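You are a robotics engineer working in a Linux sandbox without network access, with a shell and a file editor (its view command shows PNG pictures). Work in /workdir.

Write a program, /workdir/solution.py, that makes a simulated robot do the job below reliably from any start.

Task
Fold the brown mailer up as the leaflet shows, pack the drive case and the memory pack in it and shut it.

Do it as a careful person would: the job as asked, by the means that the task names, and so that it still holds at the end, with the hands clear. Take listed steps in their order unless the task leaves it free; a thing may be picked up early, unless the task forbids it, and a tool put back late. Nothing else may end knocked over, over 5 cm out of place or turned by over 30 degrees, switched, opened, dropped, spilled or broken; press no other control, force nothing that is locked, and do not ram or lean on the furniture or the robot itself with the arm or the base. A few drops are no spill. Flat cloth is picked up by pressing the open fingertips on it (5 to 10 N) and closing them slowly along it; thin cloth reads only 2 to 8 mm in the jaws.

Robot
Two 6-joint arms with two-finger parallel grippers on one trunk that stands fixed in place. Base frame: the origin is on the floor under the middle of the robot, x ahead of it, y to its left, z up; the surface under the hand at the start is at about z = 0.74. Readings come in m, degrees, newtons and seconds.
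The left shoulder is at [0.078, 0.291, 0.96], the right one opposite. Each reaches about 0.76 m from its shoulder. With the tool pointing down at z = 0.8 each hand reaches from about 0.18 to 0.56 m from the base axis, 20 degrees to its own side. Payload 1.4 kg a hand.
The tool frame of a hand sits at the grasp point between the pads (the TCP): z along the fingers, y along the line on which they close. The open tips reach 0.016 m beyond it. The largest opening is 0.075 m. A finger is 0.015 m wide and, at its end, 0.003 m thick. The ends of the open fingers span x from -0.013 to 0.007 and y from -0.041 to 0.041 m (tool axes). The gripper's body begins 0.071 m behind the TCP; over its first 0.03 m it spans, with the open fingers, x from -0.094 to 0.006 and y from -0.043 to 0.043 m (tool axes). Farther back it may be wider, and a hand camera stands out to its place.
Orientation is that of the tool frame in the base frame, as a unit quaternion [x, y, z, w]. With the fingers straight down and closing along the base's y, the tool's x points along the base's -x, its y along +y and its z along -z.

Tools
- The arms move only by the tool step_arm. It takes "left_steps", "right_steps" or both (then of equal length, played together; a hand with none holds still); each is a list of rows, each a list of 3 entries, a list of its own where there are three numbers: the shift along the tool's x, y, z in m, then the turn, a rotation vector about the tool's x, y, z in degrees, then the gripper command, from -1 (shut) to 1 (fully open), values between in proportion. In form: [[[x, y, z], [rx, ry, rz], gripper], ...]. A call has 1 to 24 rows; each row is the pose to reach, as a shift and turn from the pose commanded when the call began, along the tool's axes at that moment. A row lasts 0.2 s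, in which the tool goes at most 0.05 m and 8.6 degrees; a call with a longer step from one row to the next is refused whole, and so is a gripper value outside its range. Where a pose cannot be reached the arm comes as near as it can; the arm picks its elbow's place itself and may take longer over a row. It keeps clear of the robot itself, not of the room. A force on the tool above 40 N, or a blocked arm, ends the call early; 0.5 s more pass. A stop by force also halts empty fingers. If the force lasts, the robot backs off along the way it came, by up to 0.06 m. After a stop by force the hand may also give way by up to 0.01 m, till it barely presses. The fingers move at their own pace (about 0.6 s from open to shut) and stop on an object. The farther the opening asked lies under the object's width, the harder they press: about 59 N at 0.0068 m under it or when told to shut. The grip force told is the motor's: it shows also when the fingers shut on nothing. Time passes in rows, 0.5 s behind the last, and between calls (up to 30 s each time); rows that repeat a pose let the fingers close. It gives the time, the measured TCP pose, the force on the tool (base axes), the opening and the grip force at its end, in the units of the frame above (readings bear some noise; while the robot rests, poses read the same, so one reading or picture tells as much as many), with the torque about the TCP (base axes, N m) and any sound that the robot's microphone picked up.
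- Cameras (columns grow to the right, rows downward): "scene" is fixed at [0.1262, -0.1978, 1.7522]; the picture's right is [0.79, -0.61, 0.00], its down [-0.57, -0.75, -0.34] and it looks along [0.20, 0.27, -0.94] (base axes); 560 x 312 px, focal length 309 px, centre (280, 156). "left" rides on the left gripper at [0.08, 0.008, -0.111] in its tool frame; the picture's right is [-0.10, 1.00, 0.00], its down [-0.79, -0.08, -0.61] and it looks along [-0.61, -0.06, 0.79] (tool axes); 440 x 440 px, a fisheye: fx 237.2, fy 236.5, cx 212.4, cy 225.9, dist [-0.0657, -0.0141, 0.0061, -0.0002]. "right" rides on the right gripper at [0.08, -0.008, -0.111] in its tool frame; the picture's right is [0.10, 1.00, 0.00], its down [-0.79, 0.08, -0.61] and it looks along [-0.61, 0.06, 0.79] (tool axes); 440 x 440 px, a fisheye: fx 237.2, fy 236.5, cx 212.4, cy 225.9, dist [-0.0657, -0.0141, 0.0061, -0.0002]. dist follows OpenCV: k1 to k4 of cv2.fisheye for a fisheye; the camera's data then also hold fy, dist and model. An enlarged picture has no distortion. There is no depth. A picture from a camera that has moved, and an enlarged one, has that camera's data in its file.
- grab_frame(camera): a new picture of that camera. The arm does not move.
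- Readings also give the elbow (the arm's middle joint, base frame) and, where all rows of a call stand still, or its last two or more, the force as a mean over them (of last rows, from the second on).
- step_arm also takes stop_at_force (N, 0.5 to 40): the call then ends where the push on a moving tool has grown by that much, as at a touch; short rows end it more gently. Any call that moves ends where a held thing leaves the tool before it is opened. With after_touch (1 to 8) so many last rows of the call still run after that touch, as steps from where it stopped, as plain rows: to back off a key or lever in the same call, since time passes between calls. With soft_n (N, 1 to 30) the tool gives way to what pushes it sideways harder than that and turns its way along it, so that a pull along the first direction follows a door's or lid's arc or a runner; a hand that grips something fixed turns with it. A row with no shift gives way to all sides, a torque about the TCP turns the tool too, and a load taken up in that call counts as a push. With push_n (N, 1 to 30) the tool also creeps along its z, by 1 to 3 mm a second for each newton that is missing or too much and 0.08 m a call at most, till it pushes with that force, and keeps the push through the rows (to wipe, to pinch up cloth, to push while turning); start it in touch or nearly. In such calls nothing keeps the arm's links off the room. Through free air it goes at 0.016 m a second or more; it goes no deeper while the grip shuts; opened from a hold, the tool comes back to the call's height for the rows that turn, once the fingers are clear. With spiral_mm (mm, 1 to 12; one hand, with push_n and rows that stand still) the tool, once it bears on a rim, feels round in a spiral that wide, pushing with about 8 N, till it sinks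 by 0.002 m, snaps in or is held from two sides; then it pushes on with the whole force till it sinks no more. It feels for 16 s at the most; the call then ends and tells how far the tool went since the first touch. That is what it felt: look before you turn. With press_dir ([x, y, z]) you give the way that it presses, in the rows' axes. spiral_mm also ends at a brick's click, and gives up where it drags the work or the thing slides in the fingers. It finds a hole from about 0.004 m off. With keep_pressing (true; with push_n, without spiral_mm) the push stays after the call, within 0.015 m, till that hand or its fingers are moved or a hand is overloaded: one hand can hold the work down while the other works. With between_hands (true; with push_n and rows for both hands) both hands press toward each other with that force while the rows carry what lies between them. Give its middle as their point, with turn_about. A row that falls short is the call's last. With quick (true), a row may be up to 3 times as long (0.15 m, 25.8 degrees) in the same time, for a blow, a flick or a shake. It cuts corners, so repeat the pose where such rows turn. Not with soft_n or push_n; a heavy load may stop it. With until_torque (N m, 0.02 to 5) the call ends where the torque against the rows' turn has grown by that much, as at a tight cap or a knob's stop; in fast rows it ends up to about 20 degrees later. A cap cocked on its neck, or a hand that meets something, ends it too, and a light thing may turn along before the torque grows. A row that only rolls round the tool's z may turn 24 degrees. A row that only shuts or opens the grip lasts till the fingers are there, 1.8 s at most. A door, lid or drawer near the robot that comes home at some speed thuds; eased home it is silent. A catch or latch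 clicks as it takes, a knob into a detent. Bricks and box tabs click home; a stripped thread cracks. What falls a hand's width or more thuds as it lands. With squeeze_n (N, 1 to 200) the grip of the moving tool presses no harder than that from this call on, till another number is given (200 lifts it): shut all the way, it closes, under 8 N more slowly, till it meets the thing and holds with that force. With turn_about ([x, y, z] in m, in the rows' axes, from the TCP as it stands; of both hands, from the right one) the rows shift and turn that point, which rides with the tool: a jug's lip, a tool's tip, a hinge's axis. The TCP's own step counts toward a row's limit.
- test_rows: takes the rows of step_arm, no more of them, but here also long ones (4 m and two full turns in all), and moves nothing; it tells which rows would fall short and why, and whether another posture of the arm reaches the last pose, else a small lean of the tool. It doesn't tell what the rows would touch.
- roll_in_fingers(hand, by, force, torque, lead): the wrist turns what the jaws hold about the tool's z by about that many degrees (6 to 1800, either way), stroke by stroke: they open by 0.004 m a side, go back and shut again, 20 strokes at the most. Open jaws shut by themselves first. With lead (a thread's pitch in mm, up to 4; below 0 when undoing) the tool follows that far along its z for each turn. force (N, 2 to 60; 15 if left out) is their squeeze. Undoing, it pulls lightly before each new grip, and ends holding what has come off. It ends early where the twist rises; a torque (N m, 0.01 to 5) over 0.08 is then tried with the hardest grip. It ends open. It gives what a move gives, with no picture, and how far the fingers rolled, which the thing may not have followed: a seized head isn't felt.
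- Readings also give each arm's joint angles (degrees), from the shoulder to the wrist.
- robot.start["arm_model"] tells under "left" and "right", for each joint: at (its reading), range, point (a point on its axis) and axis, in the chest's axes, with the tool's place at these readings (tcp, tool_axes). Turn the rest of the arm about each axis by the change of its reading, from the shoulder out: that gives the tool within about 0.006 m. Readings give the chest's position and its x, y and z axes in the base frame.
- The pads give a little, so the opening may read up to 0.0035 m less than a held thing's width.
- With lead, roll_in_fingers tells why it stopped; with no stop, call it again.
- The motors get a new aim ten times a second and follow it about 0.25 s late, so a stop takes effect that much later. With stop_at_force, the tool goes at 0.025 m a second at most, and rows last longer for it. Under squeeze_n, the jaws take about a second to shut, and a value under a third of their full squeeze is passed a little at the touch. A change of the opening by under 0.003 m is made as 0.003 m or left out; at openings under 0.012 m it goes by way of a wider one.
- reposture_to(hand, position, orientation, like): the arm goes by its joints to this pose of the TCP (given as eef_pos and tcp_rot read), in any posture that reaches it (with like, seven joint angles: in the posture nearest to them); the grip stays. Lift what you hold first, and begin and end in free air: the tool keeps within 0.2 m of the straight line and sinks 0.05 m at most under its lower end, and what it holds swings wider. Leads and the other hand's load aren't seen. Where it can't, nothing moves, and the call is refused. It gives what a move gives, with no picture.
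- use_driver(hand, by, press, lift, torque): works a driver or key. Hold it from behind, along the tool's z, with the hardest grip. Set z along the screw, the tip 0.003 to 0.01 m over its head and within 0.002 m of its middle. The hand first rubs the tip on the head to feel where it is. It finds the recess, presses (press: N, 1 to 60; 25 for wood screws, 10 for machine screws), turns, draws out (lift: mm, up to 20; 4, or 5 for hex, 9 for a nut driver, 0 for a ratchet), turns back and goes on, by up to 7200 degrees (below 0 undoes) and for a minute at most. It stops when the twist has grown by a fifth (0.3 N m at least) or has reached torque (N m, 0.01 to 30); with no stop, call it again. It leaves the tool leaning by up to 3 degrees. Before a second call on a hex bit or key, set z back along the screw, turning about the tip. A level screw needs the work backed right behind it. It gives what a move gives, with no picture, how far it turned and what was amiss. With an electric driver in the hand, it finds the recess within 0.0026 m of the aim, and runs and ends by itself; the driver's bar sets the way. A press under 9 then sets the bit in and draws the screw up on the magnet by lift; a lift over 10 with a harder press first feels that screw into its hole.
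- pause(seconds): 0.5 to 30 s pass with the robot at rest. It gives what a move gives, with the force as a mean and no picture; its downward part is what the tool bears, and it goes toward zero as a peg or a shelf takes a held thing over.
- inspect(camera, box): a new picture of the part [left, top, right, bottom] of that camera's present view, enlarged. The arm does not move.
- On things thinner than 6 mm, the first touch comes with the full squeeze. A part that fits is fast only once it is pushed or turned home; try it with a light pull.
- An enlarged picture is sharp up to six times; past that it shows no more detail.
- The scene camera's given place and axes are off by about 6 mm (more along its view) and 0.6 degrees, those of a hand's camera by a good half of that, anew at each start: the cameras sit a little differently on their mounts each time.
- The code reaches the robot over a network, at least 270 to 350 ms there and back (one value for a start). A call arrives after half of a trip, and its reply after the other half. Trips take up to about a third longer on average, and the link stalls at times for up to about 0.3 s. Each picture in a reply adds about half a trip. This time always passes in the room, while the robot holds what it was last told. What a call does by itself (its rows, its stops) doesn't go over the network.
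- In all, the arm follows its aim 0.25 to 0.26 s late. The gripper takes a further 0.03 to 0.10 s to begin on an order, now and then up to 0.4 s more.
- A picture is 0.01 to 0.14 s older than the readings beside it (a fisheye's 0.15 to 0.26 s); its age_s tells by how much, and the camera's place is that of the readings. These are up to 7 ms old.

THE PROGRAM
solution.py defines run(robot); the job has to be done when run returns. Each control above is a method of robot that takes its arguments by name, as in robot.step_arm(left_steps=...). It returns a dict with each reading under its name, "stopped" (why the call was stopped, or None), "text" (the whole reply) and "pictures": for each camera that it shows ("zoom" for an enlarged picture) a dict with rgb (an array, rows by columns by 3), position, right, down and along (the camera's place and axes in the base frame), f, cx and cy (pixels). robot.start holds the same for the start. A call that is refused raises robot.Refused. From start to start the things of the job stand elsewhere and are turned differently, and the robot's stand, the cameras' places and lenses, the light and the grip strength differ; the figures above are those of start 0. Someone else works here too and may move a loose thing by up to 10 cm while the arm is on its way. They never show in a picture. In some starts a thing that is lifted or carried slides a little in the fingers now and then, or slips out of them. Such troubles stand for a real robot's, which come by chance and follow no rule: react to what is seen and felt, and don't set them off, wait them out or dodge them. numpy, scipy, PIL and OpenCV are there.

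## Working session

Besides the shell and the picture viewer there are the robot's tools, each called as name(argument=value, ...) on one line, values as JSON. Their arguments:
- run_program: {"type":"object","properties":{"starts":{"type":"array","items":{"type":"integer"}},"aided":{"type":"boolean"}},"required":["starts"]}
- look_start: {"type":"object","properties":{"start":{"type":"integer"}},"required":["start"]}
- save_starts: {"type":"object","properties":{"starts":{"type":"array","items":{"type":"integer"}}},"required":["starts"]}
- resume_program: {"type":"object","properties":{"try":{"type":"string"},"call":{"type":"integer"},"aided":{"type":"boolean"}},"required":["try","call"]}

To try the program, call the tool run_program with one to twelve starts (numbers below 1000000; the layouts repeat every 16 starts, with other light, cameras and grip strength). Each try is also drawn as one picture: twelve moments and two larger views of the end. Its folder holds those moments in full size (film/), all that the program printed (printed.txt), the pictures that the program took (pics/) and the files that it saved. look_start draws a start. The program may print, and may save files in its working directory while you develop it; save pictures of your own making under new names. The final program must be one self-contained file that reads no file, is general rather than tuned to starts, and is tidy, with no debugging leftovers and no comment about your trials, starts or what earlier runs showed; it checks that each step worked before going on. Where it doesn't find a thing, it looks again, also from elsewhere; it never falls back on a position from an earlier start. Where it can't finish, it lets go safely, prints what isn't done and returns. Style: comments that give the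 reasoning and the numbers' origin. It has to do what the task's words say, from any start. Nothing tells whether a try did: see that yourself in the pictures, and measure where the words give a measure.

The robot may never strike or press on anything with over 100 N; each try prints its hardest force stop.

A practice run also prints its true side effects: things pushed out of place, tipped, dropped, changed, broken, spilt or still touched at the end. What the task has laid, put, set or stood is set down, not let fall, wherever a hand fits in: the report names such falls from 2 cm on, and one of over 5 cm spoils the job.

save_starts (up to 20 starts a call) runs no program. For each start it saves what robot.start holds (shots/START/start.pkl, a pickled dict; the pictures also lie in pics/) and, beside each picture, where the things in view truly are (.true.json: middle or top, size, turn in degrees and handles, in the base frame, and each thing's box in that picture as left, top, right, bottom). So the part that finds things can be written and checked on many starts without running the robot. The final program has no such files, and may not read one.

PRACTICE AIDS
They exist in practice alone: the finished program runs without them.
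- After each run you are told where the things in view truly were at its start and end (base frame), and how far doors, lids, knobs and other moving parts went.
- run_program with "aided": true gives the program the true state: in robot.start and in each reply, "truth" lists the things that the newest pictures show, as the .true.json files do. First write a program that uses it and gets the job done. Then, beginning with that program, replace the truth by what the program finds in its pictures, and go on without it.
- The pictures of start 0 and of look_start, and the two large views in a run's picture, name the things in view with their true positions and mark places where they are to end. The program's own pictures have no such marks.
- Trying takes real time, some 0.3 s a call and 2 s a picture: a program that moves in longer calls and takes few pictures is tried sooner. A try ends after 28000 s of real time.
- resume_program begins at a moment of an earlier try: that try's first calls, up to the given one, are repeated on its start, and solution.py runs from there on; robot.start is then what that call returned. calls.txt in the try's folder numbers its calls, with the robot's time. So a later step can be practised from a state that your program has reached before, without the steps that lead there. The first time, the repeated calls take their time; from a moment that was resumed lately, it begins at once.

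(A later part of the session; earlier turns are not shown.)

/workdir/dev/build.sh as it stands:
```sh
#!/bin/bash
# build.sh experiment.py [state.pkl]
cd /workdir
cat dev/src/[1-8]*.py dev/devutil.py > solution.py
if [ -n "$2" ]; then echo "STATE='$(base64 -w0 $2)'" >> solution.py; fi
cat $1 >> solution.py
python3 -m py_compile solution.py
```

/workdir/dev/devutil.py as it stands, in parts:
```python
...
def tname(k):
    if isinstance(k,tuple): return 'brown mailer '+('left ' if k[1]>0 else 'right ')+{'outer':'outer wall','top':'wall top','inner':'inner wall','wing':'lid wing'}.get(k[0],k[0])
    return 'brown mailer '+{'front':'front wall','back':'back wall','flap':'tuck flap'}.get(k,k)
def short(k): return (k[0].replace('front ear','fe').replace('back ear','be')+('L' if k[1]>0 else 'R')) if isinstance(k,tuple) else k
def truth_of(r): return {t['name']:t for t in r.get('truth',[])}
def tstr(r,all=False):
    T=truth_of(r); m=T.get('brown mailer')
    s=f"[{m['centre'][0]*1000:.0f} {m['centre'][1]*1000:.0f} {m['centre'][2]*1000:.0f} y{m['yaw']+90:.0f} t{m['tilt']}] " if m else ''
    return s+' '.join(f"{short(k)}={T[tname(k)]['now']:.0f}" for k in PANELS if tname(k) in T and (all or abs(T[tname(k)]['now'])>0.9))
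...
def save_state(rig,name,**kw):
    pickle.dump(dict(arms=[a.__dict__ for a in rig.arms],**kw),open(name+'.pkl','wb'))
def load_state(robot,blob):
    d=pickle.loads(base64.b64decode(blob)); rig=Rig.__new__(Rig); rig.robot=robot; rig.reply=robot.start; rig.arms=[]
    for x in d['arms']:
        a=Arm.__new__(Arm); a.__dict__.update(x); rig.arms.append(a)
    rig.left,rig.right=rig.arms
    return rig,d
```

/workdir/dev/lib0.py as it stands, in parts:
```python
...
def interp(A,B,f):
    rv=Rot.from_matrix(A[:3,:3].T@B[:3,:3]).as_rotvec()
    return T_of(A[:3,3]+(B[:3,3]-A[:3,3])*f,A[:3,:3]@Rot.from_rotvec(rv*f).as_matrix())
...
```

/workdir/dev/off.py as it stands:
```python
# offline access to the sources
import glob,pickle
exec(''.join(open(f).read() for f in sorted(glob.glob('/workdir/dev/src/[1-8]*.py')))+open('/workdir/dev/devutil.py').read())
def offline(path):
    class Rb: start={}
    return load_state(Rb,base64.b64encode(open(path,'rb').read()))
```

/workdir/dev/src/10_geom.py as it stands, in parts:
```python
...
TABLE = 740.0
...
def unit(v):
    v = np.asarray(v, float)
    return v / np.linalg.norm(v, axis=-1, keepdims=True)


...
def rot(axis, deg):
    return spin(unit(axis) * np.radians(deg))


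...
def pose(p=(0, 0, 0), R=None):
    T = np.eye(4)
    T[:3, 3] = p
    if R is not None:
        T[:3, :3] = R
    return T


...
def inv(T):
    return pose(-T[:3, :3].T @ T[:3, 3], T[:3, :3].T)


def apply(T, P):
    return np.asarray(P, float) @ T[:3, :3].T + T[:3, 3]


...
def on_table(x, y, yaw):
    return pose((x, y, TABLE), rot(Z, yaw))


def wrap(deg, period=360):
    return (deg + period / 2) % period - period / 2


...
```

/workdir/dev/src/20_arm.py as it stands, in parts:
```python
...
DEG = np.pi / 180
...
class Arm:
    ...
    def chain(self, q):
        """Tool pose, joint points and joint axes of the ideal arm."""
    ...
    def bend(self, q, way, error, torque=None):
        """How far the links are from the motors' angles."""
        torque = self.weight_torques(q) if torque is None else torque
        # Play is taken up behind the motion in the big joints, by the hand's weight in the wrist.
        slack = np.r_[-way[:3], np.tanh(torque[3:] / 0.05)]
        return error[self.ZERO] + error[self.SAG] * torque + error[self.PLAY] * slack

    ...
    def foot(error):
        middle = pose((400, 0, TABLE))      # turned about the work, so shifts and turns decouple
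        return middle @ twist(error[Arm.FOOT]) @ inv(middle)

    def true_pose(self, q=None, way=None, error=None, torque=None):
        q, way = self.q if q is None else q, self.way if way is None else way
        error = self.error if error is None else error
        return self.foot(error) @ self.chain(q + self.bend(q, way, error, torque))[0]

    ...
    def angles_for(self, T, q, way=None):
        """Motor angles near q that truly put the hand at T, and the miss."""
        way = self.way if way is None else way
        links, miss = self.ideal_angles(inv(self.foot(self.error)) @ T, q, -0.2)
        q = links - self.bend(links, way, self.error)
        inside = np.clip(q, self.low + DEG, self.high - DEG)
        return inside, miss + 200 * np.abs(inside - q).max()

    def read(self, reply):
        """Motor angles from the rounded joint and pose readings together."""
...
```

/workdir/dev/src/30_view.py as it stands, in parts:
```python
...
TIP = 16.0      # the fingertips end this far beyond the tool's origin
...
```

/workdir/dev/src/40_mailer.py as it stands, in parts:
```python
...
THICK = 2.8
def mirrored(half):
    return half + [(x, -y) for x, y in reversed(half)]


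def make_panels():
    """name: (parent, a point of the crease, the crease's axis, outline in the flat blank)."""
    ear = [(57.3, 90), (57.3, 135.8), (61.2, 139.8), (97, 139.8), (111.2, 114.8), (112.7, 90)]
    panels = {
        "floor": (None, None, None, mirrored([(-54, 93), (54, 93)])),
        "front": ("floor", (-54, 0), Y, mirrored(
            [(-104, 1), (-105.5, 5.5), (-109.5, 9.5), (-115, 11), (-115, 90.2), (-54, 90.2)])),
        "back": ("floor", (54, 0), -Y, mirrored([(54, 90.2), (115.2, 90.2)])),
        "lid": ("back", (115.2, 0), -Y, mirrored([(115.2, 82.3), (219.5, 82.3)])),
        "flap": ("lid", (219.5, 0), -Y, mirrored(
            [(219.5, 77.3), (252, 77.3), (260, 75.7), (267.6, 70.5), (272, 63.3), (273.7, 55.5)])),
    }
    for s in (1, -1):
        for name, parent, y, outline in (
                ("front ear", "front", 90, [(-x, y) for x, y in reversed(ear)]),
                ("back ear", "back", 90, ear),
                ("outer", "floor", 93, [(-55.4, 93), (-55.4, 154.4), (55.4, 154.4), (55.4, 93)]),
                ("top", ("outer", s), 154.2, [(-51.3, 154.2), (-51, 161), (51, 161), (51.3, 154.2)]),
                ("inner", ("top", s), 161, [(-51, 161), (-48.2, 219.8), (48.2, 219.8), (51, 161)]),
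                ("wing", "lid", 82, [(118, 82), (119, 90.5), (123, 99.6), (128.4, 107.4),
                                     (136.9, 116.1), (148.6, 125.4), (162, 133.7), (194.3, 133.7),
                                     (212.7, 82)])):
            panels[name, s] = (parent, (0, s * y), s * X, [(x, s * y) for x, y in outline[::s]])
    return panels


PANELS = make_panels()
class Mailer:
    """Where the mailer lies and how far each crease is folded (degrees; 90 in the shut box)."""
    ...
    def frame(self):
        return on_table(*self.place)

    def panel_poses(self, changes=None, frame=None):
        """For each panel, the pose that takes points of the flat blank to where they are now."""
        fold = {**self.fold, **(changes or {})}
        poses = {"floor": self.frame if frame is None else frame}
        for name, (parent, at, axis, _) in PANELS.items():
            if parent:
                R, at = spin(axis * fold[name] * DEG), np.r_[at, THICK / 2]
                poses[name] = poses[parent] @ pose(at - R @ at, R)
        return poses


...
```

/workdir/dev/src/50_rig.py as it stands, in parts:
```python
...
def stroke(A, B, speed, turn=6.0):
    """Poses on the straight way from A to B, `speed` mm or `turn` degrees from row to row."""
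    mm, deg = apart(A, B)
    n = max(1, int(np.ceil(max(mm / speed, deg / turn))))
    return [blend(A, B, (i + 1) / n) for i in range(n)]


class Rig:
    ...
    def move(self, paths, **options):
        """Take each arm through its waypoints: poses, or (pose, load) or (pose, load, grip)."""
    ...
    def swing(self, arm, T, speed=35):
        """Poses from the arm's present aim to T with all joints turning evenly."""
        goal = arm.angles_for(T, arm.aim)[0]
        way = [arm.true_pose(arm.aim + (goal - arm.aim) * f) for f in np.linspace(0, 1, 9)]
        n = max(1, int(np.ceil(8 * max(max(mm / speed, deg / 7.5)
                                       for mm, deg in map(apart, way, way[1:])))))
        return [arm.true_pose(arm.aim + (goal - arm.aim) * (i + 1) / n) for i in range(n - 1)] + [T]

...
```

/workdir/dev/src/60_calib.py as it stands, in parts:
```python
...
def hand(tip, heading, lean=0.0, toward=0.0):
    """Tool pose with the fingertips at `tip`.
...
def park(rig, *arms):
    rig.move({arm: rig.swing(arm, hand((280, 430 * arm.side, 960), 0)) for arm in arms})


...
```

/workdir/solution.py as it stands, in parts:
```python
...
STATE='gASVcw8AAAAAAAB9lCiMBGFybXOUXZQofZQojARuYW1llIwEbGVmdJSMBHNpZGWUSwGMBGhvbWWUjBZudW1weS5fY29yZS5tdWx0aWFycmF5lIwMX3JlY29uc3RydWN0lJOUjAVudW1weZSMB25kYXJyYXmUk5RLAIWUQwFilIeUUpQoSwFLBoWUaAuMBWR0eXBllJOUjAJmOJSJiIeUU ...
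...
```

View /workdir/pics/m.png

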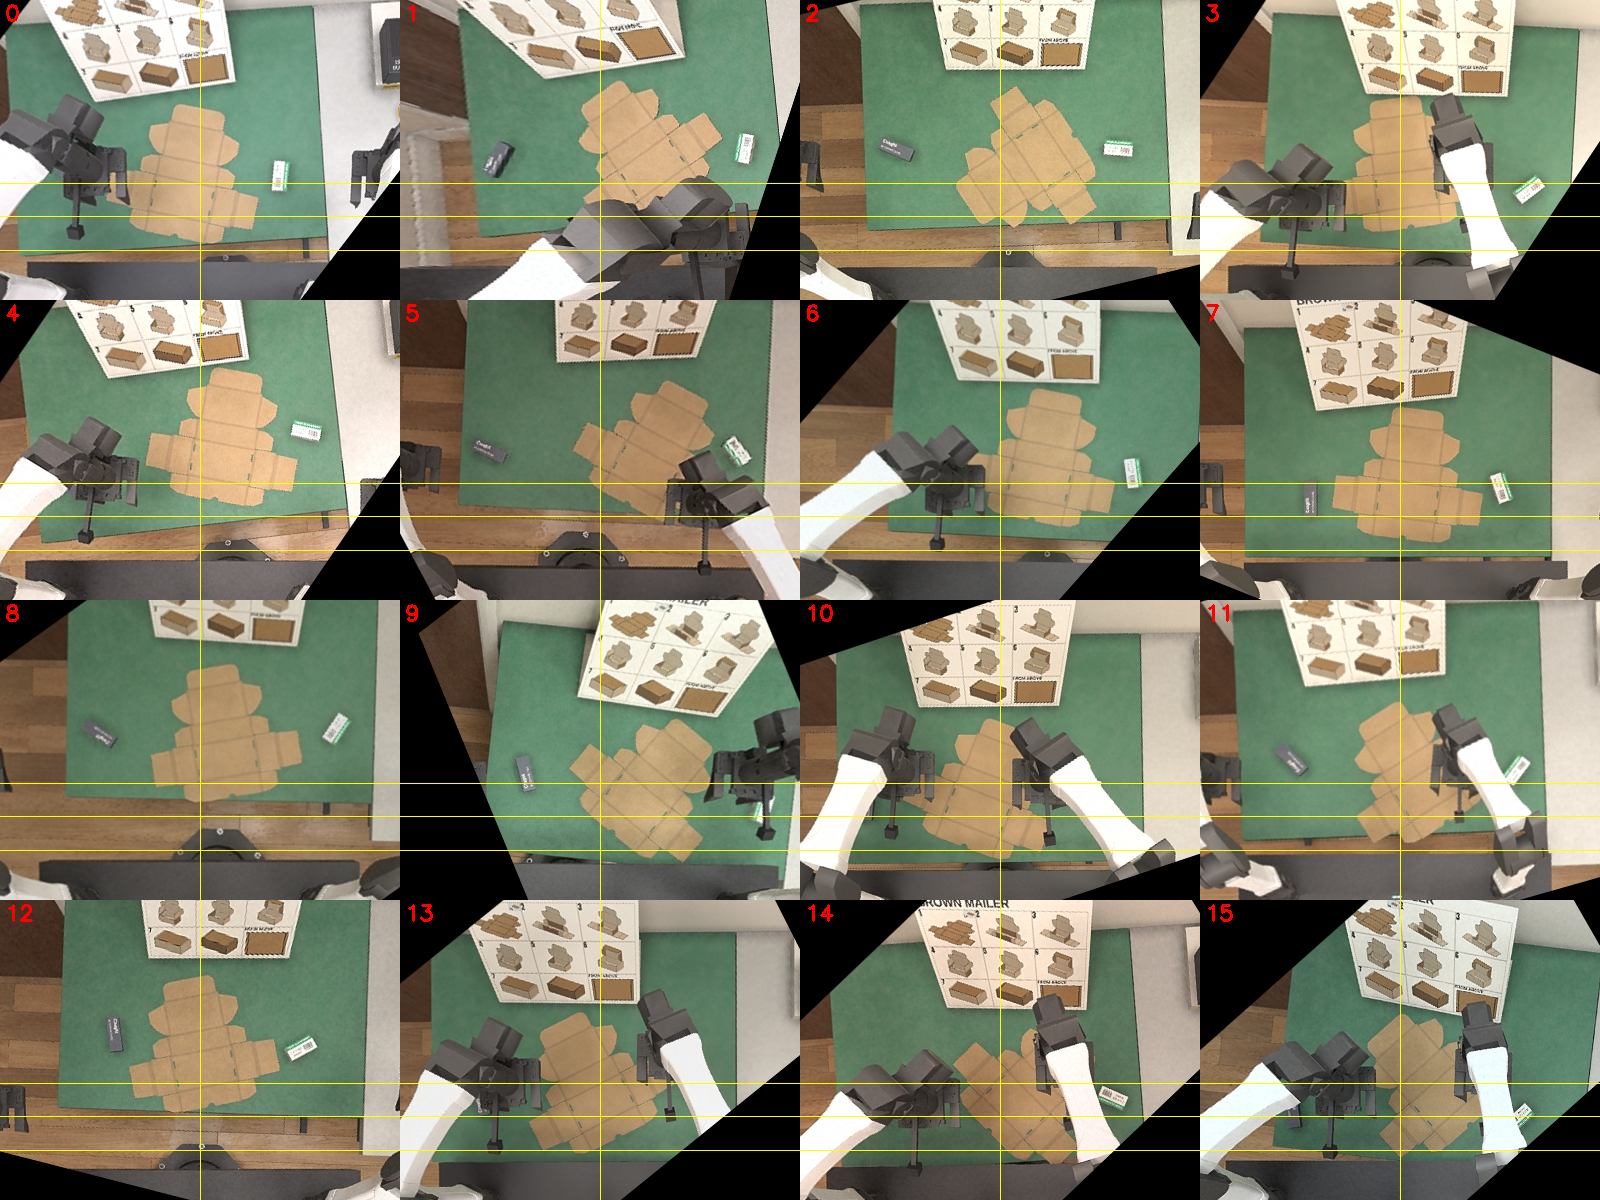

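View /workdir/pics/leaf.png

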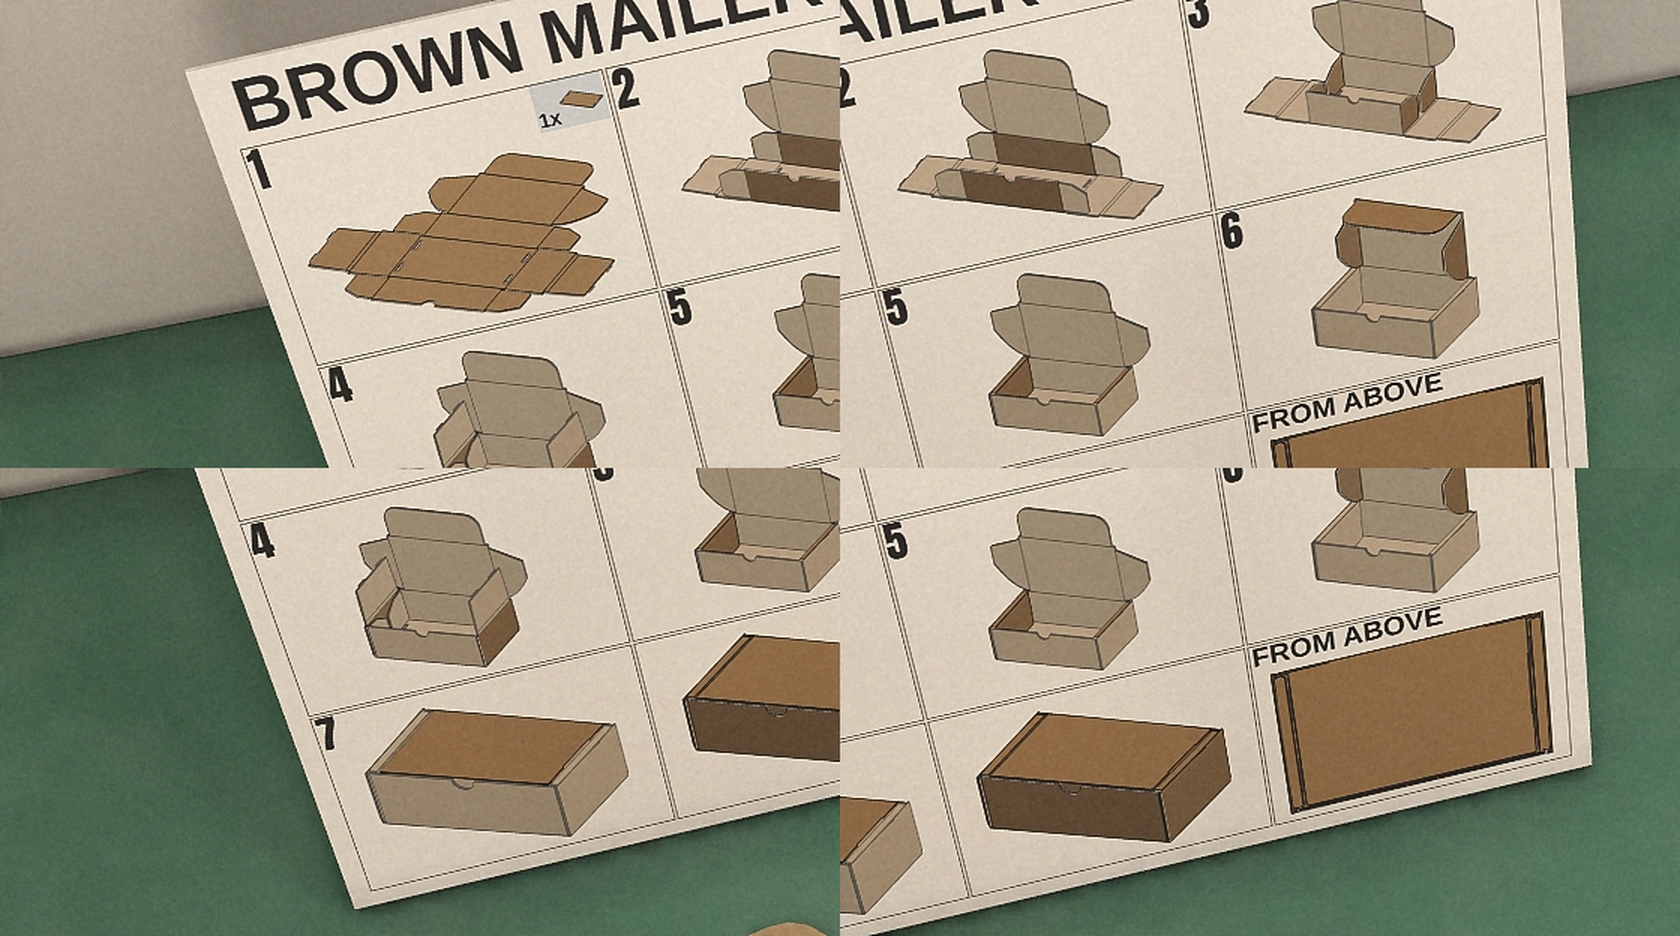

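```bash
cd /workdir; cat > dev/clear.py <<'E'
# offline clearance checks: exec after off.py
from scipy.spatial import cKDTree
def box_pts(x0,x1,y0,y1,z0,z1,st=8):
    g=[np.linspace(a,b,max(2,int((b-a)/st)+1)) for a,b in ((x0,x1),(y0,y1),(z0,z1))]
    P=np.stack(np.meshgrid(*g,indexing='ij'),-1).reshape(-1,3)
    return P[(P[:,0]==x0)|(P[:,0]==x1)|(P[:,1]==y0)|(P[:,1]==y1)|(P[:,2]==z0)|(P[:,2]==z1)]
def _finger():
    out=[]
    for z in np.r_[np.arange(16,-30,-2.),np.arange(-30,-72,-4.)]:
        x0=np.interp(z,[-71,-50,-28,16],[-94,-94,-48,-5]); t=np.interp(z,[-71,-62,-45,-16,-9,16],[30,30,21,8.7,6.4,2.4])
        for x in np.linspace(x0,6.5,max(3,int((6.5-x0)/4))): out+=[(x,0,z),(x,t,z)]
    return np.array(out)
FING=_finger()
BODY=np.r_[box_pts(-94,6,-48,48,-105,-71),box_pts(-78,-10,-34,34,-160,-105)]
def hand_parts(arm,T,g):
    cam=np.r_[box_pts(70,100,-16,16,-138,-102)+(0,8*arm.side,0),box_pts(-10,70,-8,8,-135,-118)]
    f=FING+(0,g/2,0); F=np.r_[f,f*(1,-1,1)]; tip=F[:,2]>6
    return {'tip':apply(T,F[tip]),'fing':apply(T,F[~tip]),'body':apply(T,BODY),'cam':apply(T,cam)}
def link_pts(arm,q):
    T,p,a=arm.chain(q+arm.bend(q,arm.way,arm.error)); F=arm.foot(arm.error)
    L=[p[2],p[3],p[4],apply(T,(-44,0,-150))]
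    return apply(F,np.concatenate([np.linspace(a,b,12) for a,b in zip(L,L[1:])]))
def poly_dist(poly,Q):
    a=np.array(poly,float); b=np.roll(a,-1,0); d=b-a
    t=np.clip(((Q[:,None]-a)*d).sum(2)/(d*d).sum(1),0,1); D=np.linalg.norm(Q[:,None]-a-t[...,None]*d,axis=2).min(1)
    up=(a[:,1]>Q[:,1:2])!=(b[:,1]>Q[:,1:2]); xx=a[:,0]+(Q[:,1:2]-a[:,1])*d[:,0]/np.where(d[:,1]==0,1e-9,d[:,1])
    return np.where((up&(Q[:,:1]<xx)).sum(1)%2==1,-D,D)
def panel_gap(box,P):
    res={}
    for k,T in box.panel_poses().items():
        Q=apply(inv(T),P); h=np.abs(Q[:,2]-THICK/2)-THICK/2; near=h<40
        if not near.any(): continue
        d=poly_dist(PANELS[k][3],Q[near,:2]); res[k]=np.hypot(np.maximum(d,0),np.maximum(h[near],0)).min()
    return res
def report(rig,box,hands,label='',lim=8):
    """hands: {arm:(T,opening)}"""
    s=label; clouds={}
    for arm,(T,g) in hands.items():
        q,m=arm.angles_for(T,getattr(arm,'last',arm.aim))
        if m>1: q,m=arm.angles_for(T,arm.home)
        if m<1: arm.last=q
        parts=hand_parts(arm,T,g); lk=link_pts(arm,q); clouds[arm]=(np.concatenate(list(parts.values())),lk)
        s+=f" | {arm.name[0].upper()} q={np.degrees(q).round().astype(int).tolist()}"+(f" MISS {m:.0f}" if m>1 else '')
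        for n,P in parts.items():
            near=[f"{short(k)}:{v:.0f}" for k,v in panel_gap(box,P).items() if v<(lim if n!='tip' else 3)]
            if n!='tip' and P[:,2].min()-TABLE<(lim if n!='fing' else 1): near.append(f"table:{P[:,2].min()-TABLE:.0f}")
            if near: s+=f" {n}({','.join(near)})"
        A=clouds[arm][0]; d=np.hypot(np.maximum(A[:,0]-135,0),np.maximum(np.abs(A[:,2]-895)-25,0)).min()
        if d<30: s+=f" base:{d:.0f}"
    if len(clouds)==2:
        (A,la),(B,lb)=clouds.values(); ta,tb=cKDTree(A),cKDTree(B)
        s+=f" | hands {ta.query(B)[0].min():.0f} links {min(ta.query(lb)[0].min()-38,tb.query(la)[0].min()-38,cKDTree(la).query(lb)[0].min()-76):.0f}"
    print(s)
def draw(rig,box,hands,name='/workdir/pics/m.png',sc=1.0):
    ims=[]; c=np.r_[box.place[:2],TABLE]
    for ax in ((-Y,-X,(300,260)),(X,-Z,(300,400)),(-Y,-Z,(300,400))):
        im=np.full((460,600,3),255,np.uint8); pr=lambda P:(np.c_[(P-c)@ax[0],(P-c)@ax[1]]*sc+ax[2]).round().astype(np.int32)
        for arm,(T,g) in hands.items():
            for p in pr(np.concatenate(list(hand_parts(arm,T,g).values()))): cv2.circle(im,tuple(map(int,p)),0,(200,0,0) if arm.side>0 else (0,0,200))
            cv2.polylines(im,[pr(link_pts(arm,arm.angles_for(T,getattr(arm,'last',arm.aim))[0]))],False,(120,120,120),3)
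        for k,T in box.panel_poses().items(): cv2.polylines(im,[pr(apply(T,np.c_[np.array(PANELS[k][3]),np.full(len(PANELS[k][3]),1.4)]))],True,(0,110,160),1)
        ims.append(im)
    cv2.imwrite(name,np.hstack(ims))
E
python3 - <<'E'
exec(open('/workdir/dev/off.py').read()); exec(open('/workdir/dev/clear.py').read())
rig,d=offline('/workdir/runs/006_start3/cal.pkl'); L,R=rig.arms
print(apply(inv(R.tool),R.points)); print(R.axes@R.tool[:3,:3]); print(R.points)
import inspect
E
grep -n "" runs/009_start3/printed.txt | head -12
```

```text
[[ 284.7 -102.6   52.7]
 [ 265.4  -96.8   11.9]
 [ 196.2  -76.9 -242.1]
 [ -44.2   -0.5 -240.3]
 [ -81.6   12.  -166.3]
 [ -44.    -0.  -131. ]]
[[-0.  -0.  -1. ]
 [ 0.3  1.  -0. ]
 [ 0.3  1.  -0. ]
 [ 0.3  1.  -0. ]
 [ 1.  -0.3 -0. ]
 [ 0.  -0.   1. ]]
[[  60.3 -300.   919. ]
 [  79.3 -293.9  959.9]
 [ 146.8 -272.3 1214.2]
 [ 387.1 -195.5 1213.5]
 [ 425.  -183.4 1139.7]
 [ 387.6 -195.7 1104.2]]
1:out of reach left 20 [466. -23. 799.] [36. 84.  7. 85. 89. 44.]
2:out of reach left 18 [466. -23. 791.] [36. 86.  5. 85. 89. 44.]
3:out of reach left 17 [466. -23. 783.] [36. 88.  4. 85. 89. 44.]
4:out of reach left 15 [466. -23. 775.] [36. 89.  3. 85. 89. 44.]
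5:out of reach left 16 [466. -23. 767.] [36. 91.  3. 84. 89. 44.]
6:out of reach left 17 [466. -23. 759.] [36. 92.  3. 84. 89. 44.]
7:out of reach left 17 [466. -23. 759.] [36. 95.  4. 82. 91. 44.]
8:out of reach left 17 [466. -23. 759.] [36. 95.  4. 82. 91. 44.]
9:y10 down [373.3 -10.4   7.7] 222 [-91.1 -75.7  21.7] [383 -11 742 y7 t0] 
10:  push [-58.6 -75.6  27.8] [-1.5  0.1  0.6] [383 -11 742 y7 t0] 
11:   1 [-58.5 -75.9  28. ] [-0.5  0.1 -1.6] [383 -11 742 y7 t0] 
12:   4 [-59.  -76.6  28.9] [-0.9 -0.7 -1.3] [383 -11 742 y7 t0] 
```

```bash
cd /workdir; python3 - <<'E'
s=open('dev/src/40_mailer.py').read()
s=s.replace('''    def panel_poses(self''','''    def hand(self, side, at, heading, lean=0.0, toward=0.0, point=(0, 0, TIP)):
        """As hand(), in the mailer's frame and with the tool's `point` at `at`.

        The figures are those for the left side; on the right (side -1) all is mirrored.
        """
        T = hand(np.multiply(at, (1, side, 1)), side * heading, lean, side * toward)
        return self.frame @ T @ pose(TIP * Z - np.multiply(point, (1, side, 1)))

    def panel_poses(self''')
open('dev/src/40_mailer.py','w').write(s)
E
cat > dev/p1.py <<'E'
exec(open('/workdir/dev/off.py').read()); exec(open('/workdir/dev/clear.py').read())
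rig,d=offline('/workdir/runs/006_start3/cal.pkl'); L,R=rig.arms
for xc in (335,430):
    box=Mailer((xc,0,0)); print(xc)
    box.fold['back']=148
    for at,h,l,t in (((-35,45,THICK),40,55,-50),((-35,55,THICK),30,55,-60),((-35,60,THICK),50,55,-40),((-35,60,THICK),-40,40,-40),((-35,70,THICK),-70,35,-70)):
        report(rig,box,{L:(box.hand(1,at,h,l,t),0)},str((at,h,l,t)),25)
    for th,r,v,tow,lean in ((0,35,100,-70,55),(10,35,95,-70,55),(20,38,80,-75,55),(40,42,78,-85,55),(60,48,78,-100,58),(90,50,76,-110,58),(120,50,74,-110,55),(148,50,72,-100,45)):
        box.fold['back']=th; c,s=np.cos(th*DEG),np.sin(th*DEG); box.fold['back ear',-1]=np.interp(th,[0,20,90],[45,45,20])
        report(rig,box,{R:(box.hand(-1,(54+r*c+3*s,v,r*s-3*c+3),tow+90,lean,tow),0)},str(th))
E
python3 dev/p1.py
```

```text
335
((-35, 45, 2.8), 40, 55, -50) | L q=[33, 49, 161, -86, 75, 81] tip(floor:0) fing(floor:2,front:6,back:20,lid:1,flap:18,feL:15,beL:18,outerL:11,topL:18,innerL:19,wingL:0) body(lid:0,flap:12,feL:11,outerL:11,topL:11,innerL:11,wingL:0,table:13)
((-35, 55, 2.8), 30, 55, -60) | L q=[25, 46, 157, -75, 61, 69] tip(floor:0) fing(floor:2,front:7,back:14,lid:9,feL:13,beL:10,outerL:9,topL:18,innerL:18,wingL:0) body(lid:14,feL:11,outerL:11,topL:11,innerL:11,wingL:0,table:13) cam(wingL:25)
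((-35, 60, 2.8), 50, 55, -40) | L q=[36, 52, 165, -87, 86, 89] MISS 27 tip(floor:0) fing(floor:2,front:6,lid:7,flap:18,feL:12,outerL:7,topL:17,innerL:18,wingL:0) body(lid:4,flap:14,feL:11,outerL:25,topL:24,innerL:11,wingL:0,table:13)
((-35, 60, 2.8), -40, 40, -40) | L q=[47, 22, 150, -35, 94, 7] tip(floor:0) fing(floor:3,front:8,lid:0,flap:6,feL:22,outerL:21,wingL:0) body(lid:0,flap:0,wingL:0)
((-35, 70, 2.8), -70, 35, -70) | L q=[38, 21, 144, -19, 71, -26] tip(floor:0) fing(floor:4,front:12,lid:0,flap:15,feL:18,outerL:12,wingL:0) body(lid:1,flap:2,wingL:0)
0 | R q=[7, 47, 122, -24, 43, 42] tip(beR:3) fing(beR:0) body(innerR:8)
10 | R q=[8, 46, 122, -24, 44, 43] tip(back:1,beR:0) fing(beR:0)
20 | R q=[10, 46, 117, -16, 42, 39] tip(back:0,beR:1) fing(back:0,beR:0,wingR:7)
40 | R q=[10, 47, 106, 4, 38, 26] tip(back:0,beR:3) fing(back:0,lid:4,beR:0,wingR:0)
60 | R q=[10, 55, 87, 36, 32, 1] tip(back:0,beR:2) fing(back:0,lid:2,beR:0,wingR:0) body(wingR:0)
90 | R q=[12, 57, 79, 54, 33, -14] tip(back:0,lid:2) fing(back:0,lid:2,beR:0,wingR:0)
120 | R q=[14, 51, 91, 45, 36, -10] tip(back:0,lid:2) fing(back:1,lid:3,beR:4,wingR:4)
148 | R q=[17, 40, 110, 21, 46, 10] tip(back:0) fing(back:4,lid:6,beR:8)
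430
((-35, 45, 2.8), 40, 55, -50) | L q=[22, 46, 142, -62, 67, 75] tip(floor:0) fing(floor:2,front:6,back:20,lid:1,flap:18,feL:15,beL:18,outerL:11,topL:18,innerL:19,wingL:0) body(lid:0,flap:12,feL:11,outerL:11,topL:11,innerL:11,wingL:0,table:13)
((-35, 55, 2.8), 30, 55, -60) | L q=[17, 45, 137, -51, 56, 63] tip(floor:0) fing(floor:2,front:7,back:14,lid:9,feL:13,beL:10,outerL:9,topL:18,innerL:18,wingL:0) body(lid:14,feL:11,outerL:11,topL:11,innerL:11,wingL:0,table:13) cam(wingL:25)
((-35, 60, 2.8), 50, 55, -40) | L q=[24, 46, 147, -70, 76, 82] tip(floor:0) fing(floor:2,front:6,lid:7,flap:18,feL:12,outerL:7,topL:17,innerL:18,wingL:0) body(lid:4,flap:14,feL:11,outerL:25,topL:24,innerL:11,wingL:0,table:13)
((-35, 60, 2.8), -40, 40, -40) | L q=[35, 31, 133, -26, 86, -3] tip(floor:0) fing(floor:3,front:8,lid:0,flap:6,feL:22,outerL:21,wingL:0) body(lid:0,flap:0,wingL:0)
((-35, 70, 2.8), -70, 35, -70) | L q=[28, 33, 122, -5, 67, -35] tip(floor:0) fing(floor:4,front:12,lid:0,flap:15,feL:18,outerL:12,wingL:0) body(lid:1,flap:2,wingL:0)
0 | R q=[5, 58, 93, -5, 43, 40] tip(beR:3) fing(beR:0) body(innerR:8)
10 | R q=[6, 58, 93, -5, 43, 41] tip(back:1,beR:0) fing(beR:0)
20 | R q=[8, 59, 86, 4, 41, 37] tip(back:0,beR:1) fing(back:0,beR:0,wingR:7)
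40 | R q=[8, 64, 71, 26, 37, 23] tip(back:0,beR:3) fing(back:0,lid:4,beR:0,wingR:0)
60 | R q=[8, 83, 29, 69, 32, -2] tip(back:0,beR:2) fing(back:0,lid:2,beR:0,wingR:0) body(wingR:0)
90 | R q=[10, 97, 3, 87, 33, -17] MISS 52 tip(back:0,lid:2) fing(back:0,lid:2,beR:0,wingR:0)
120 | R q=[11, 76, 41, 74, 36, -14] tip(back:0,lid:2) fing(back:1,lid:3,beR:4,wingR:4)
148 | R q=[13, 57, 77, 41, 45, 6] tip(back:0) fing(back:4,lid:6,beR:8)
```

```bash
cd /workdir; cat > dev/p1.py <<'E'
exec(open('/workdir/dev/off.py').read()); exec(open('/workdir/dev/clear.py').read())
rig,d=offline('/workdir/runs/006_start3/cal.pkl'); L,R=rig.arms
PAD=np.array((0,38,TIP))
for pl in (d['place'],(335,-30,-25),(430,0,-25)):
    box=Mailer(pl); print(pl)
    TH=box.hand(1,(-35,-10,THICK),65,54,-25)
    for th in (0,55):
        box.fold['back']=th; c,s=np.cos(th*DEG),np.sin(th*DEG)
        report(rig,box,{L:(TH,0),R:(box.hand(-1,(54+58.5*c,102,58.5*s),-90,5,180,PAD),76)},f'R{th}',5)
    for th,r,v,tow,lean in ((32,48,76,-100,56),(60,48,76,-110,58),(90,50,74,-112,58),(120,50,72,-110,55),(145,50,70,-100,45)):
        box.fold['back']=th; c,s=np.cos(th*DEG),np.sin(th*DEG)
        report(rig,box,{L:(TH,0),R:(box.hand(-1,(54+r*c+6*s,v,r*s-6*c+1.4),tow+90,lean,tow),0)},str(th),5)
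E
python3 dev/p1.py | sed 's/tip(floor:0) fing(floor:2)//'
```

```text
[373.3  -9.8   7.7]
R0 | L q=[58, 43, 144, -55, 121, 117] MISS 6 tip(floor:0) fing(floor:3) | R q=[30, 60, 64, 59, 88, -67] tip(beR:0) | hands 82 links 138
R55 | L q=[58, 43, 144, -55, 121, 117] MISS 6 tip(floor:0) fing(floor:3) | R q=[32, 50, 72, 61, 88, -65] tip(back:2,beR:0,wingR:0) fing(lid:1,wingR:0) | hands 74 links 110
32 | L q=[58, 43, 144, -55, 121, 117] MISS 6 tip(floor:0) fing(floor:3) | R q=[11, 86, 27, 76, 35, -12] tip(back:0) fing(back:0,lid:1,beR:0,wingR:0) body(wingR:2) | hands 142 links 209
60 | L q=[58, 43, 144, -55, 121, 117] MISS 6 tip(floor:0) fing(floor:3) | R q=[12, 98, 3, 87, 35, -26] MISS 57 tip(back:0) fing(back:0,lid:4,beR:0,wingR:0) body(wingR:0) | hands 134 links 171
90 | L q=[58, 43, 144, -55, 121, 117] MISS 6 tip(floor:0) fing(floor:3) | R q=[12, 96, 3, 87, 36, -29] MISS 46 tip(back:0) fing(back:1,lid:2,beR:4,wingR:3) | hands 118 links 174
120 | L q=[58, 43, 144, -55, 121, 117] MISS 6 tip(floor:0) fing(floor:3) | R q=[13, 70, 54, 74, 38, -23] tip(back:0) fing(back:4) | hands 96 links 196
145 | L q=[58, 43, 144, -55, 121, 117] MISS 6 tip(floor:0) fing(floor:3,lid:0,wingL:0) body(lid:0,flap:0,wingL:0) | R q=[15, 53, 85, 44, 45, -3] tip(back:0) | hands 77 links 186
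(335, -30, -25)
R0 | L q=[46, 45, 151, -73, 86, 89] tip(floor:0) fing(floor:3) | R q=[28, 40, 104, 38, 86, -36] tip(beR:0) | hands 82 links 138
R55 | L q=[46, 45, 151, -73, 86, 89] tip(floor:0) fing(floor:3) | R q=[31, 31, 105, 45, 86, -33] tip(back:2,beR:0,wingR:0) fing(lid:1,wingR:0) | hands 74 links 111
32 | L q=[46, 45, 151, -73, 86, 89] tip(floor:0) fing(floor:3) | R q=[0, 41, 125, -9, 37, 27] tip(back:0) fing(back:0,lid:1,beR:0,wingR:0) body(wingR:2) | hands 142 links 253
60 | L q=[46, 45, 151, -73, 86, 89] tip(floor:0) fing(floor:3) | R q=[1, 41, 118, 10, 33, 12] tip(back:0) fing(back:0,lid:4,beR:0,wingR:0) body(wingR:0) | hands 134 links 238
90 | L q=[46, 45, 151, -73, 86, 89] tip(floor:0) fing(floor:3) | R q=[3, 37, 122, 9, 33, 13] tip(back:0) fing(back:1,lid:2,beR:4,wingR:3) | hands 118 links 217
120 | L q=[46, 45, 151, -73, 86, 89] tip(floor:0) fing(floor:3) | R q=[7, 32, 131, -1, 37, 21] tip(back:0) fing(back:4) | hands 96 links 198
145 | L q=[46, 45, 151, -73, 86, 89] tip(floor:0) fing(floor:3,lid:0,wingL:0) body(lid:0,flap:0,wingL:0) | R q=[13, 25, 142, -14, 52, 38] tip(back:0) | hands 77 links 186
(430, 0, -25)
R0 | L q=[29, 46, 138, -58, 73, 79] tip(floor:0) fing(floor:3) | R q=[26, 59, 66, 56, 86, -39] tip(beR:0) | hands 82 links 139
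R55 | L q=[29, 46, 138, -58, 73, 79] tip(floor:0) fing(floor:3) | R q=[28, 51, 70, 60, 86, -36] tip(back:2,beR:0,wingR:0) fing(lid:1,wingR:0) | hands 74 links 113
32 | L q=[29, 46, 138, -58, 73, 79] tip(floor:0) fing(floor:3) | R q=[4, 53, 99, 1, 39, 33] tip(back:0) fing(back:0,lid:1,beR:0,wingR:0) body(wingR:2) | hands 142 links 253
60 | L q=[29, 46, 138, -58, 73, 79] tip(floor:0) fing(floor:3) | R q=[5, 54, 89, 19, 34, 19] tip(back:0) fing(back:0,lid:4,beR:0,wingR:0) body(wingR:0) | hands 134 links 238
90 | L q=[29, 46, 138, -58, 73, 79] tip(floor:0) fing(floor:3) | R q=[6, 51, 94, 19, 33, 18] tip(back:0) fing(back:1,lid:2,beR:4,wingR:3) | hands 118 links 217
120 | L q=[29, 46, 138, -58, 73, 79] tip(floor:0) fing(floor:3) | R q=[9, 45, 104, 9, 38, 25] tip(back:0) fing(back:4) | hands 96 links 198
145 | L q=[29, 46, 138, -58, 73, 79] tip(floor:0) fing(floor:3,lid:0,wingL:0) body(lid:0,flap:0,wingL:0) | R q=[14, 38, 116, -2, 52, 39] tip(back:0) | hands 77 links 186
```

```bash
cd /workdir; cat >> dev/devutil.py <<'E'
def true_frame(r):
    T=truth_of(r); m=T.get('brown mailer')
    if not m: return None
    A=[(0,0)];B=[m['centre'][:2]]
    for k,p in (('front',(-54,0)),('back',(54,0)),(('outer',1),(0,93)),(('outer',-1),(0,-93))):
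        if tname(k) in T: A.append(p);B.append(T[tname(k)]['pivot'][:2])
    A=np.array(A,float);B=np.array(B)*1000; a=A-A.mean(0);b=B-B.mean(0); y0=(m['yaw']+90)*DEG
    yaw=np.degrees(np.arctan2((a[:,0]*b[:,1]-a[:,1]*b[:,0]).sum()+8000*np.sin(y0),(a*b).sum()+8000*np.cos(y0)))
    return on_table(*(B.mean(0)-rot(Z,yaw)[:2,:2]@A.mean(0)),yaw)
def from_truth(box,r):
    F=true_frame(r)
    if F is not None:
        if not hasattr(box,'G'): box.G=box.frame@inv(F)
        F=box.G@F; box.place=np.r_[F[:2,3],np.degrees(np.arctan2(F[1,0],F[0,0]))]
    T=truth_of(r)
    for k in box.fold:
        if tname(k) in T: box.fold[k]=T[tname(k)]['now']
def peek(rig,box,label='',cam='scene'):
    r=rig.robot.grab_frame(camera=cam); from_truth(box,r); print(label,box.place,tstr(r))
def note(rig,box,arm,label,pt=(0,0,TIP)):
    print('  ',label,apply(inv(box.frame),apply(arm.true_pose(),pt)),box.frame[:3,:3].T@arm.force,tstr(rig.reply))
def boxed(d):
    b=Mailer.__new__(Mailer); b.__dict__.update(d['box']); return b
E
cat > dev/src/70_fold.py <<'E'


# ------------------------------------------------------------------ ways of handling the card

OPEN, SHUT = 1.0, -1.0
PAD = np.array([0, 38.1, TIP])      # the end of a pad of the open hand


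def shifted(T, d):
    return pose(d) @ T


def come_down(rig, arm, T, force, grip, above=30):
    """Bring the fingertips down to T from above and press there."""
    arm.grip, over = grip, shifted(T, above * Z)
    rig.move({arm: rig.swing(arm, over) + [over] + stroke(over, T, 7) + [(T, -force * Z)] * 2})


def rise(rig, arm, by=40):
    rig.move({arm: [arm.goal] + stroke(arm.goal, shifted(arm.goal, by * Z), 20)})


def drag(rig, arm, box, goal):
    """Slide the blank to the place `goal` under the two open fingertips."""
    turn = wrap(goal[2] - box.place[2])
    heading = -30 * arm.side - turn / 2 - box.place[2]
    T = box.frame @ hand((0, 0, THICK), heading, 10, -45 * arm.side - box.place[2] - turn / 2)
    T = box.frame @ hand((0, 0, THICK), heading, 10, heading)
    come_down(rig, arm, T, 6, OPEN)
    end = on_table(*goal) @ inv(box.frame) @ T
    rig.move({arm: [(t, -6 * Z) for t in stroke(T, end, 8, 3) + [end]]})
    rise(rig, arm)
    box.place = np.array(goal, float)


def lift_edge(rig, arm, T, hinge, axis, contact, top, force=7.0):
    """Raise a flat panel by the friction of one pad on its edge.

    At T the pad touches the edge at `contact`; the crease runs along `axis` through `hinge`.
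    """
    spoke = contact - hinge
    spoke = (spoke - (spoke @ axis) * axis) * (1, 1, 0)
    out = unit(spoke)
    come_down(rig, arm, shifted(T, 6 * out), 2.5, OPEN)
    path = [(t, -2.5 * Z) for t in stroke(arm.goal, T, 3)]
    path += [(T, -2.5 * Z - f * out) for f in np.linspace(1, force, 5)]
    for a in np.arange(4, top + 1, 4):
        R = rot(axis, a)
        path.append((shifted(T, R @ spoke - spoke), R @ (1.5 * Z - force * out)))
    rig.move({arm: path})
E
cat > dev/e9.py <<'E'
def run(robot):
    rig,d=load_state(robot,STATE); L,R=rig.arms; box=Mailer(d['place'])
    peek(rig,box,'start')
    drag(rig,R,box,(375,-10,-22)); park(rig,R); peek(rig,box,'dragged')
    save_state(rig,'s0',box=box.__dict__)
    come_down(rig,L,box.hand(1,(-40,-15,THICK),72,54,-18),20,SHUT); note(rig,box,L,'hold')
    M=box.frame
    T=box.hand(-1,(112.3,103,0),-90,5,180,PAD)
    lift_edge(rig,R,T,apply(M,(54,0,0)),-M[:3,1],apply(T,PAD*(1,-1,1)),60,6); note(rig,box,R,'lifted',PAD*(1,-1,1))
    peek(rig,box,'up','right')
    rig.move({R:stroke(R.goal,shifted(R.goal,M[:3,:3]@(15,-50,0)),10)}); peek(rig,box,'off')
    save_state(rig,'s',box=box.__dict__)
E
dev/build.sh dev/e9.py runs/006_start3/cal.pkl
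```

```text
(no output)
```

resume_program(try="006_start3", call=27, aided=true)

```text
start 3: the program ran to its end; ended at 93 s after 14 calls; force stops 0; side effects: none; picture: runs/014_start3/film.png
truly, at the start (base frame, m): brown mailer middle [0.383, -0.011, 0.741], turned -83.0 degrees; drive case middle [0.408, 0.301, 0.748], turned -161.0 degrees; brown mailer inside top [0.387, -0.011, 0.743], turned -83.0 degrees; memory pack middle [0.384, -0.375, 0.748], turned -52.0 degrees; brown mailer right inner wall middle [0.408, -0.201, 0.741], turned to 0.0 degrees (shut 90.0, open 0.0); brown mailer right wall top middle [0.404, -0.168, 0.741], turned to 0.0 degrees (shut 90.0, open 0.0); brown mailer right front ear middle [0.316, -0.135, 0.741], turned to -0.0 degrees (shut 90.0, open 0.0); brown mailer right outer wall middle [0.4, -0.134, 0.741], turned to -0.0 degrees (shut 90.0, open 0.0); brown mailer left front ear middle [0.286, 0.091, 0.741], turned to -0.0 degrees (shut 90.0, open 0.0); brown mailer right back ear middle [0.481, -0.113, 0.741], turned to 0.0 degrees (shut 90.0, open 0.0); brown mailer left outer wall middle [0.367, 0.112, 0.741], turned to -0.0 degrees (shut 90.0, open 0.0); brown mailer left wall top middle [0.363, 0.145, 0.741], turned to 0.0 degrees (shut 90.0, open 0.0); brown mailer left inner wall middle [0.358, 0.178, 0.741], turned to 0.0 degrees (shut 90.0, open 0.0); brown mailer front wall middle [0.3, -0.022, 0.741], turned to 0.0 degrees (shut 90.0, open 0.0); brown mailer back wall middle [0.467, 0.0, 0.741], turned to -0.0 degrees (shut 90.0, open 0.0); brown mailer left back ear middle [0.451, 0.112, 0.741], turned to 0.0 degrees (shut 90.0, open 0.0)
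truly, at the end (base frame, m): brown mailer middle [0.349, -0.005, 0.742], turned -93.0 degrees; drive case middle [0.408, 0.301, 0.748], turned -161.0 degrees; brown mailer inside top [0.353, -0.005, 0.743], turned -93.0 degrees; memory pack middle [0.384, -0.375, 0.748], turned -52.0 degrees; brown mailer front wall middle [0.265, -0.001, 0.742], turned to -0.0 degrees (shut 90.0, open 0.0); brown mailer right back ear middle [0.426, -0.123, 0.742], turned to 0.0 degrees (shut 90.0, open 0.0); brown mailer right lid wing middle [0.511, -0.118, 0.742], turned to 0.0 degrees (shut 90.0, open 0.0); brown mailer right outer wall middle [0.342, -0.129, 0.742], turned to -0.0 degrees (shut 90.0, open 0.0); brown mailer back wall middle [0.433, -0.01, 0.742], turned to -0.0 degrees (shut 90.0, open 0.0); brown mailer right front ear middle [0.26, -0.114, 0.742], turned to 0.0 degrees (shut 90.0, open 0.0); brown mailer right wall top middle [0.34, -0.163, 0.742], turned to 0.0 degrees (shut 90.0, open 0.0); brown mailer right inner wall middle [0.339, -0.196, 0.742], turned to 0.0 degrees (shut 90.0, open 0.0); brown mailer left outer wall middle [0.355, 0.119, 0.742], turned to -0.0 degrees (shut 90.0, open 0.0); brown mailer left front ear middle [0.272, 0.113, 0.742], turned to 0.0 degrees (shut 90.0, open 0.0); brown mailer lid middle [0.516, -0.014, 0.742], turned to 0.0 degrees (shut 90.0, open 0.0); brown mailer left back ear middle [0.438, 0.104, 0.742], turned to 0.0 degrees (shut 90.0, open 0.0)
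truly, parts that move: brown mailer right inner wall turns from 90 (shut) to 0 (open) degrees: 0 at the start, 0 to 0 on the way, 0 at the end; brown mailer right wall top turns from 90 (shut) to 0 (open) degrees: 0 at the start, 0 to 0 on the way, 0 at the end; brown mailer right front ear turns from 90 (shut) to 0 (open) degrees: -0 at the start, -0 to -0 on the way, 0 at the end; brown mailer right outer wall turns from 90 (shut) to 0 (open) degrees: -0 at the start, -0 to -0 on the way, -0 at the end; brown mailer left front ear turns from 90 (shut) to 0 (open) degrees: -0 at the start, -0 to -0 on the way, 0 at the end; brown mailer right back ear turns from 90 (shut) to 0 (open) degrees: 0 at the start, 0 to 0 on the way, 0 at the end; brown mailer left outer wall turns from 90 (shut) to 0 (open) degrees: -0 at the start, -0 to -0 on the way, -0 at the end; brown mailer left wall top turns from 90 (shut) to 0 (open) degrees: 0 at the start, 0 to 0 on the way, -0 at the end
start [373.3  -9.8   7.7] [383 -11 741 y7 t0] 
dragged [373.  -10.1   7.5] [383 -12 742 y7 t0] 
out of reach left 41 [323. -28. 782.] [ 63.  35. 141. -38. 129. 117.]
out of reach left 41 [323. -28. 782.] [ 63.  35. 141. -38. 129. 117.]
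out of reach left 41 [323. -28. 776.] [ 63.  36. 140. -39. 129. 117.]
out of reach left 41 [323. -28. 770.] [ 63.  38. 140. -41. 129. 117.]
out of reach left 41 [323. -28. 764.] [ 63.  39. 140. -42. 129. 117.]
out of reach left 41 [323. -28. 758.] [ 63.  41. 140. -43. 129. 117.]
out of reach left 41 [323. -28. 752.] [ 63.  43. 139. -45. 129. 117.]
out of reach left 41 [323. -28. 752.] [ 63.  48. 143. -24. 122. 113.]
out of reach left 41 [323. -28. 752.] [ 63.  48. 143. -24. 122. 113.]
   hold [-45.1 -11.3   9.7] [0.8 1.3 1.5] [383 -12 742 y7 t0] 
   lifted [  42.  -107.5   27.4] [ 2.7  1.3 -0.2] [349 -5 742 y-3 t0] 
up [339.   -3.6  -2.9] [349 -5 742 y-3 t0] 
off [339.   -3.6  -2.9] [349 -5 742 y-3 t0]
```

```bash
cd /workdir; cat > dev/e9.py <<'E'
def run(robot):
    rig,d=load_state(robot,STATE); L,R=rig.arms; box=Mailer(d['place'])
    peek(rig,box,'start')
    sg=1
    for grip,lean,tow,F in ((1,0,0,6),(1,0,0,18),(1,10,30,10),(1,25,30,10),(1,-10,30,10),(-1,0,0,10),(-1,30,120,10),(-0.7,25,120,10)):
        T=box.hand(1,(0,-40,THICK),30,lean,tow)
        come_down(rig,R,T,F,grip); note(rig,box,R,f'down {grip,lean,tow,F}')
        E=shifted(T,60*sg*Y); sg=-sg
        rig.move({R:[(t,-F*Z) for t in stroke(T,E,6)]}); note(rig,box,R,'moved')
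        rise(rig,R); from_truth(box,rig.reply)
E
dev/build.sh dev/e9.py runs/006_start3/cal.pkl
```

```text
(no output)
```

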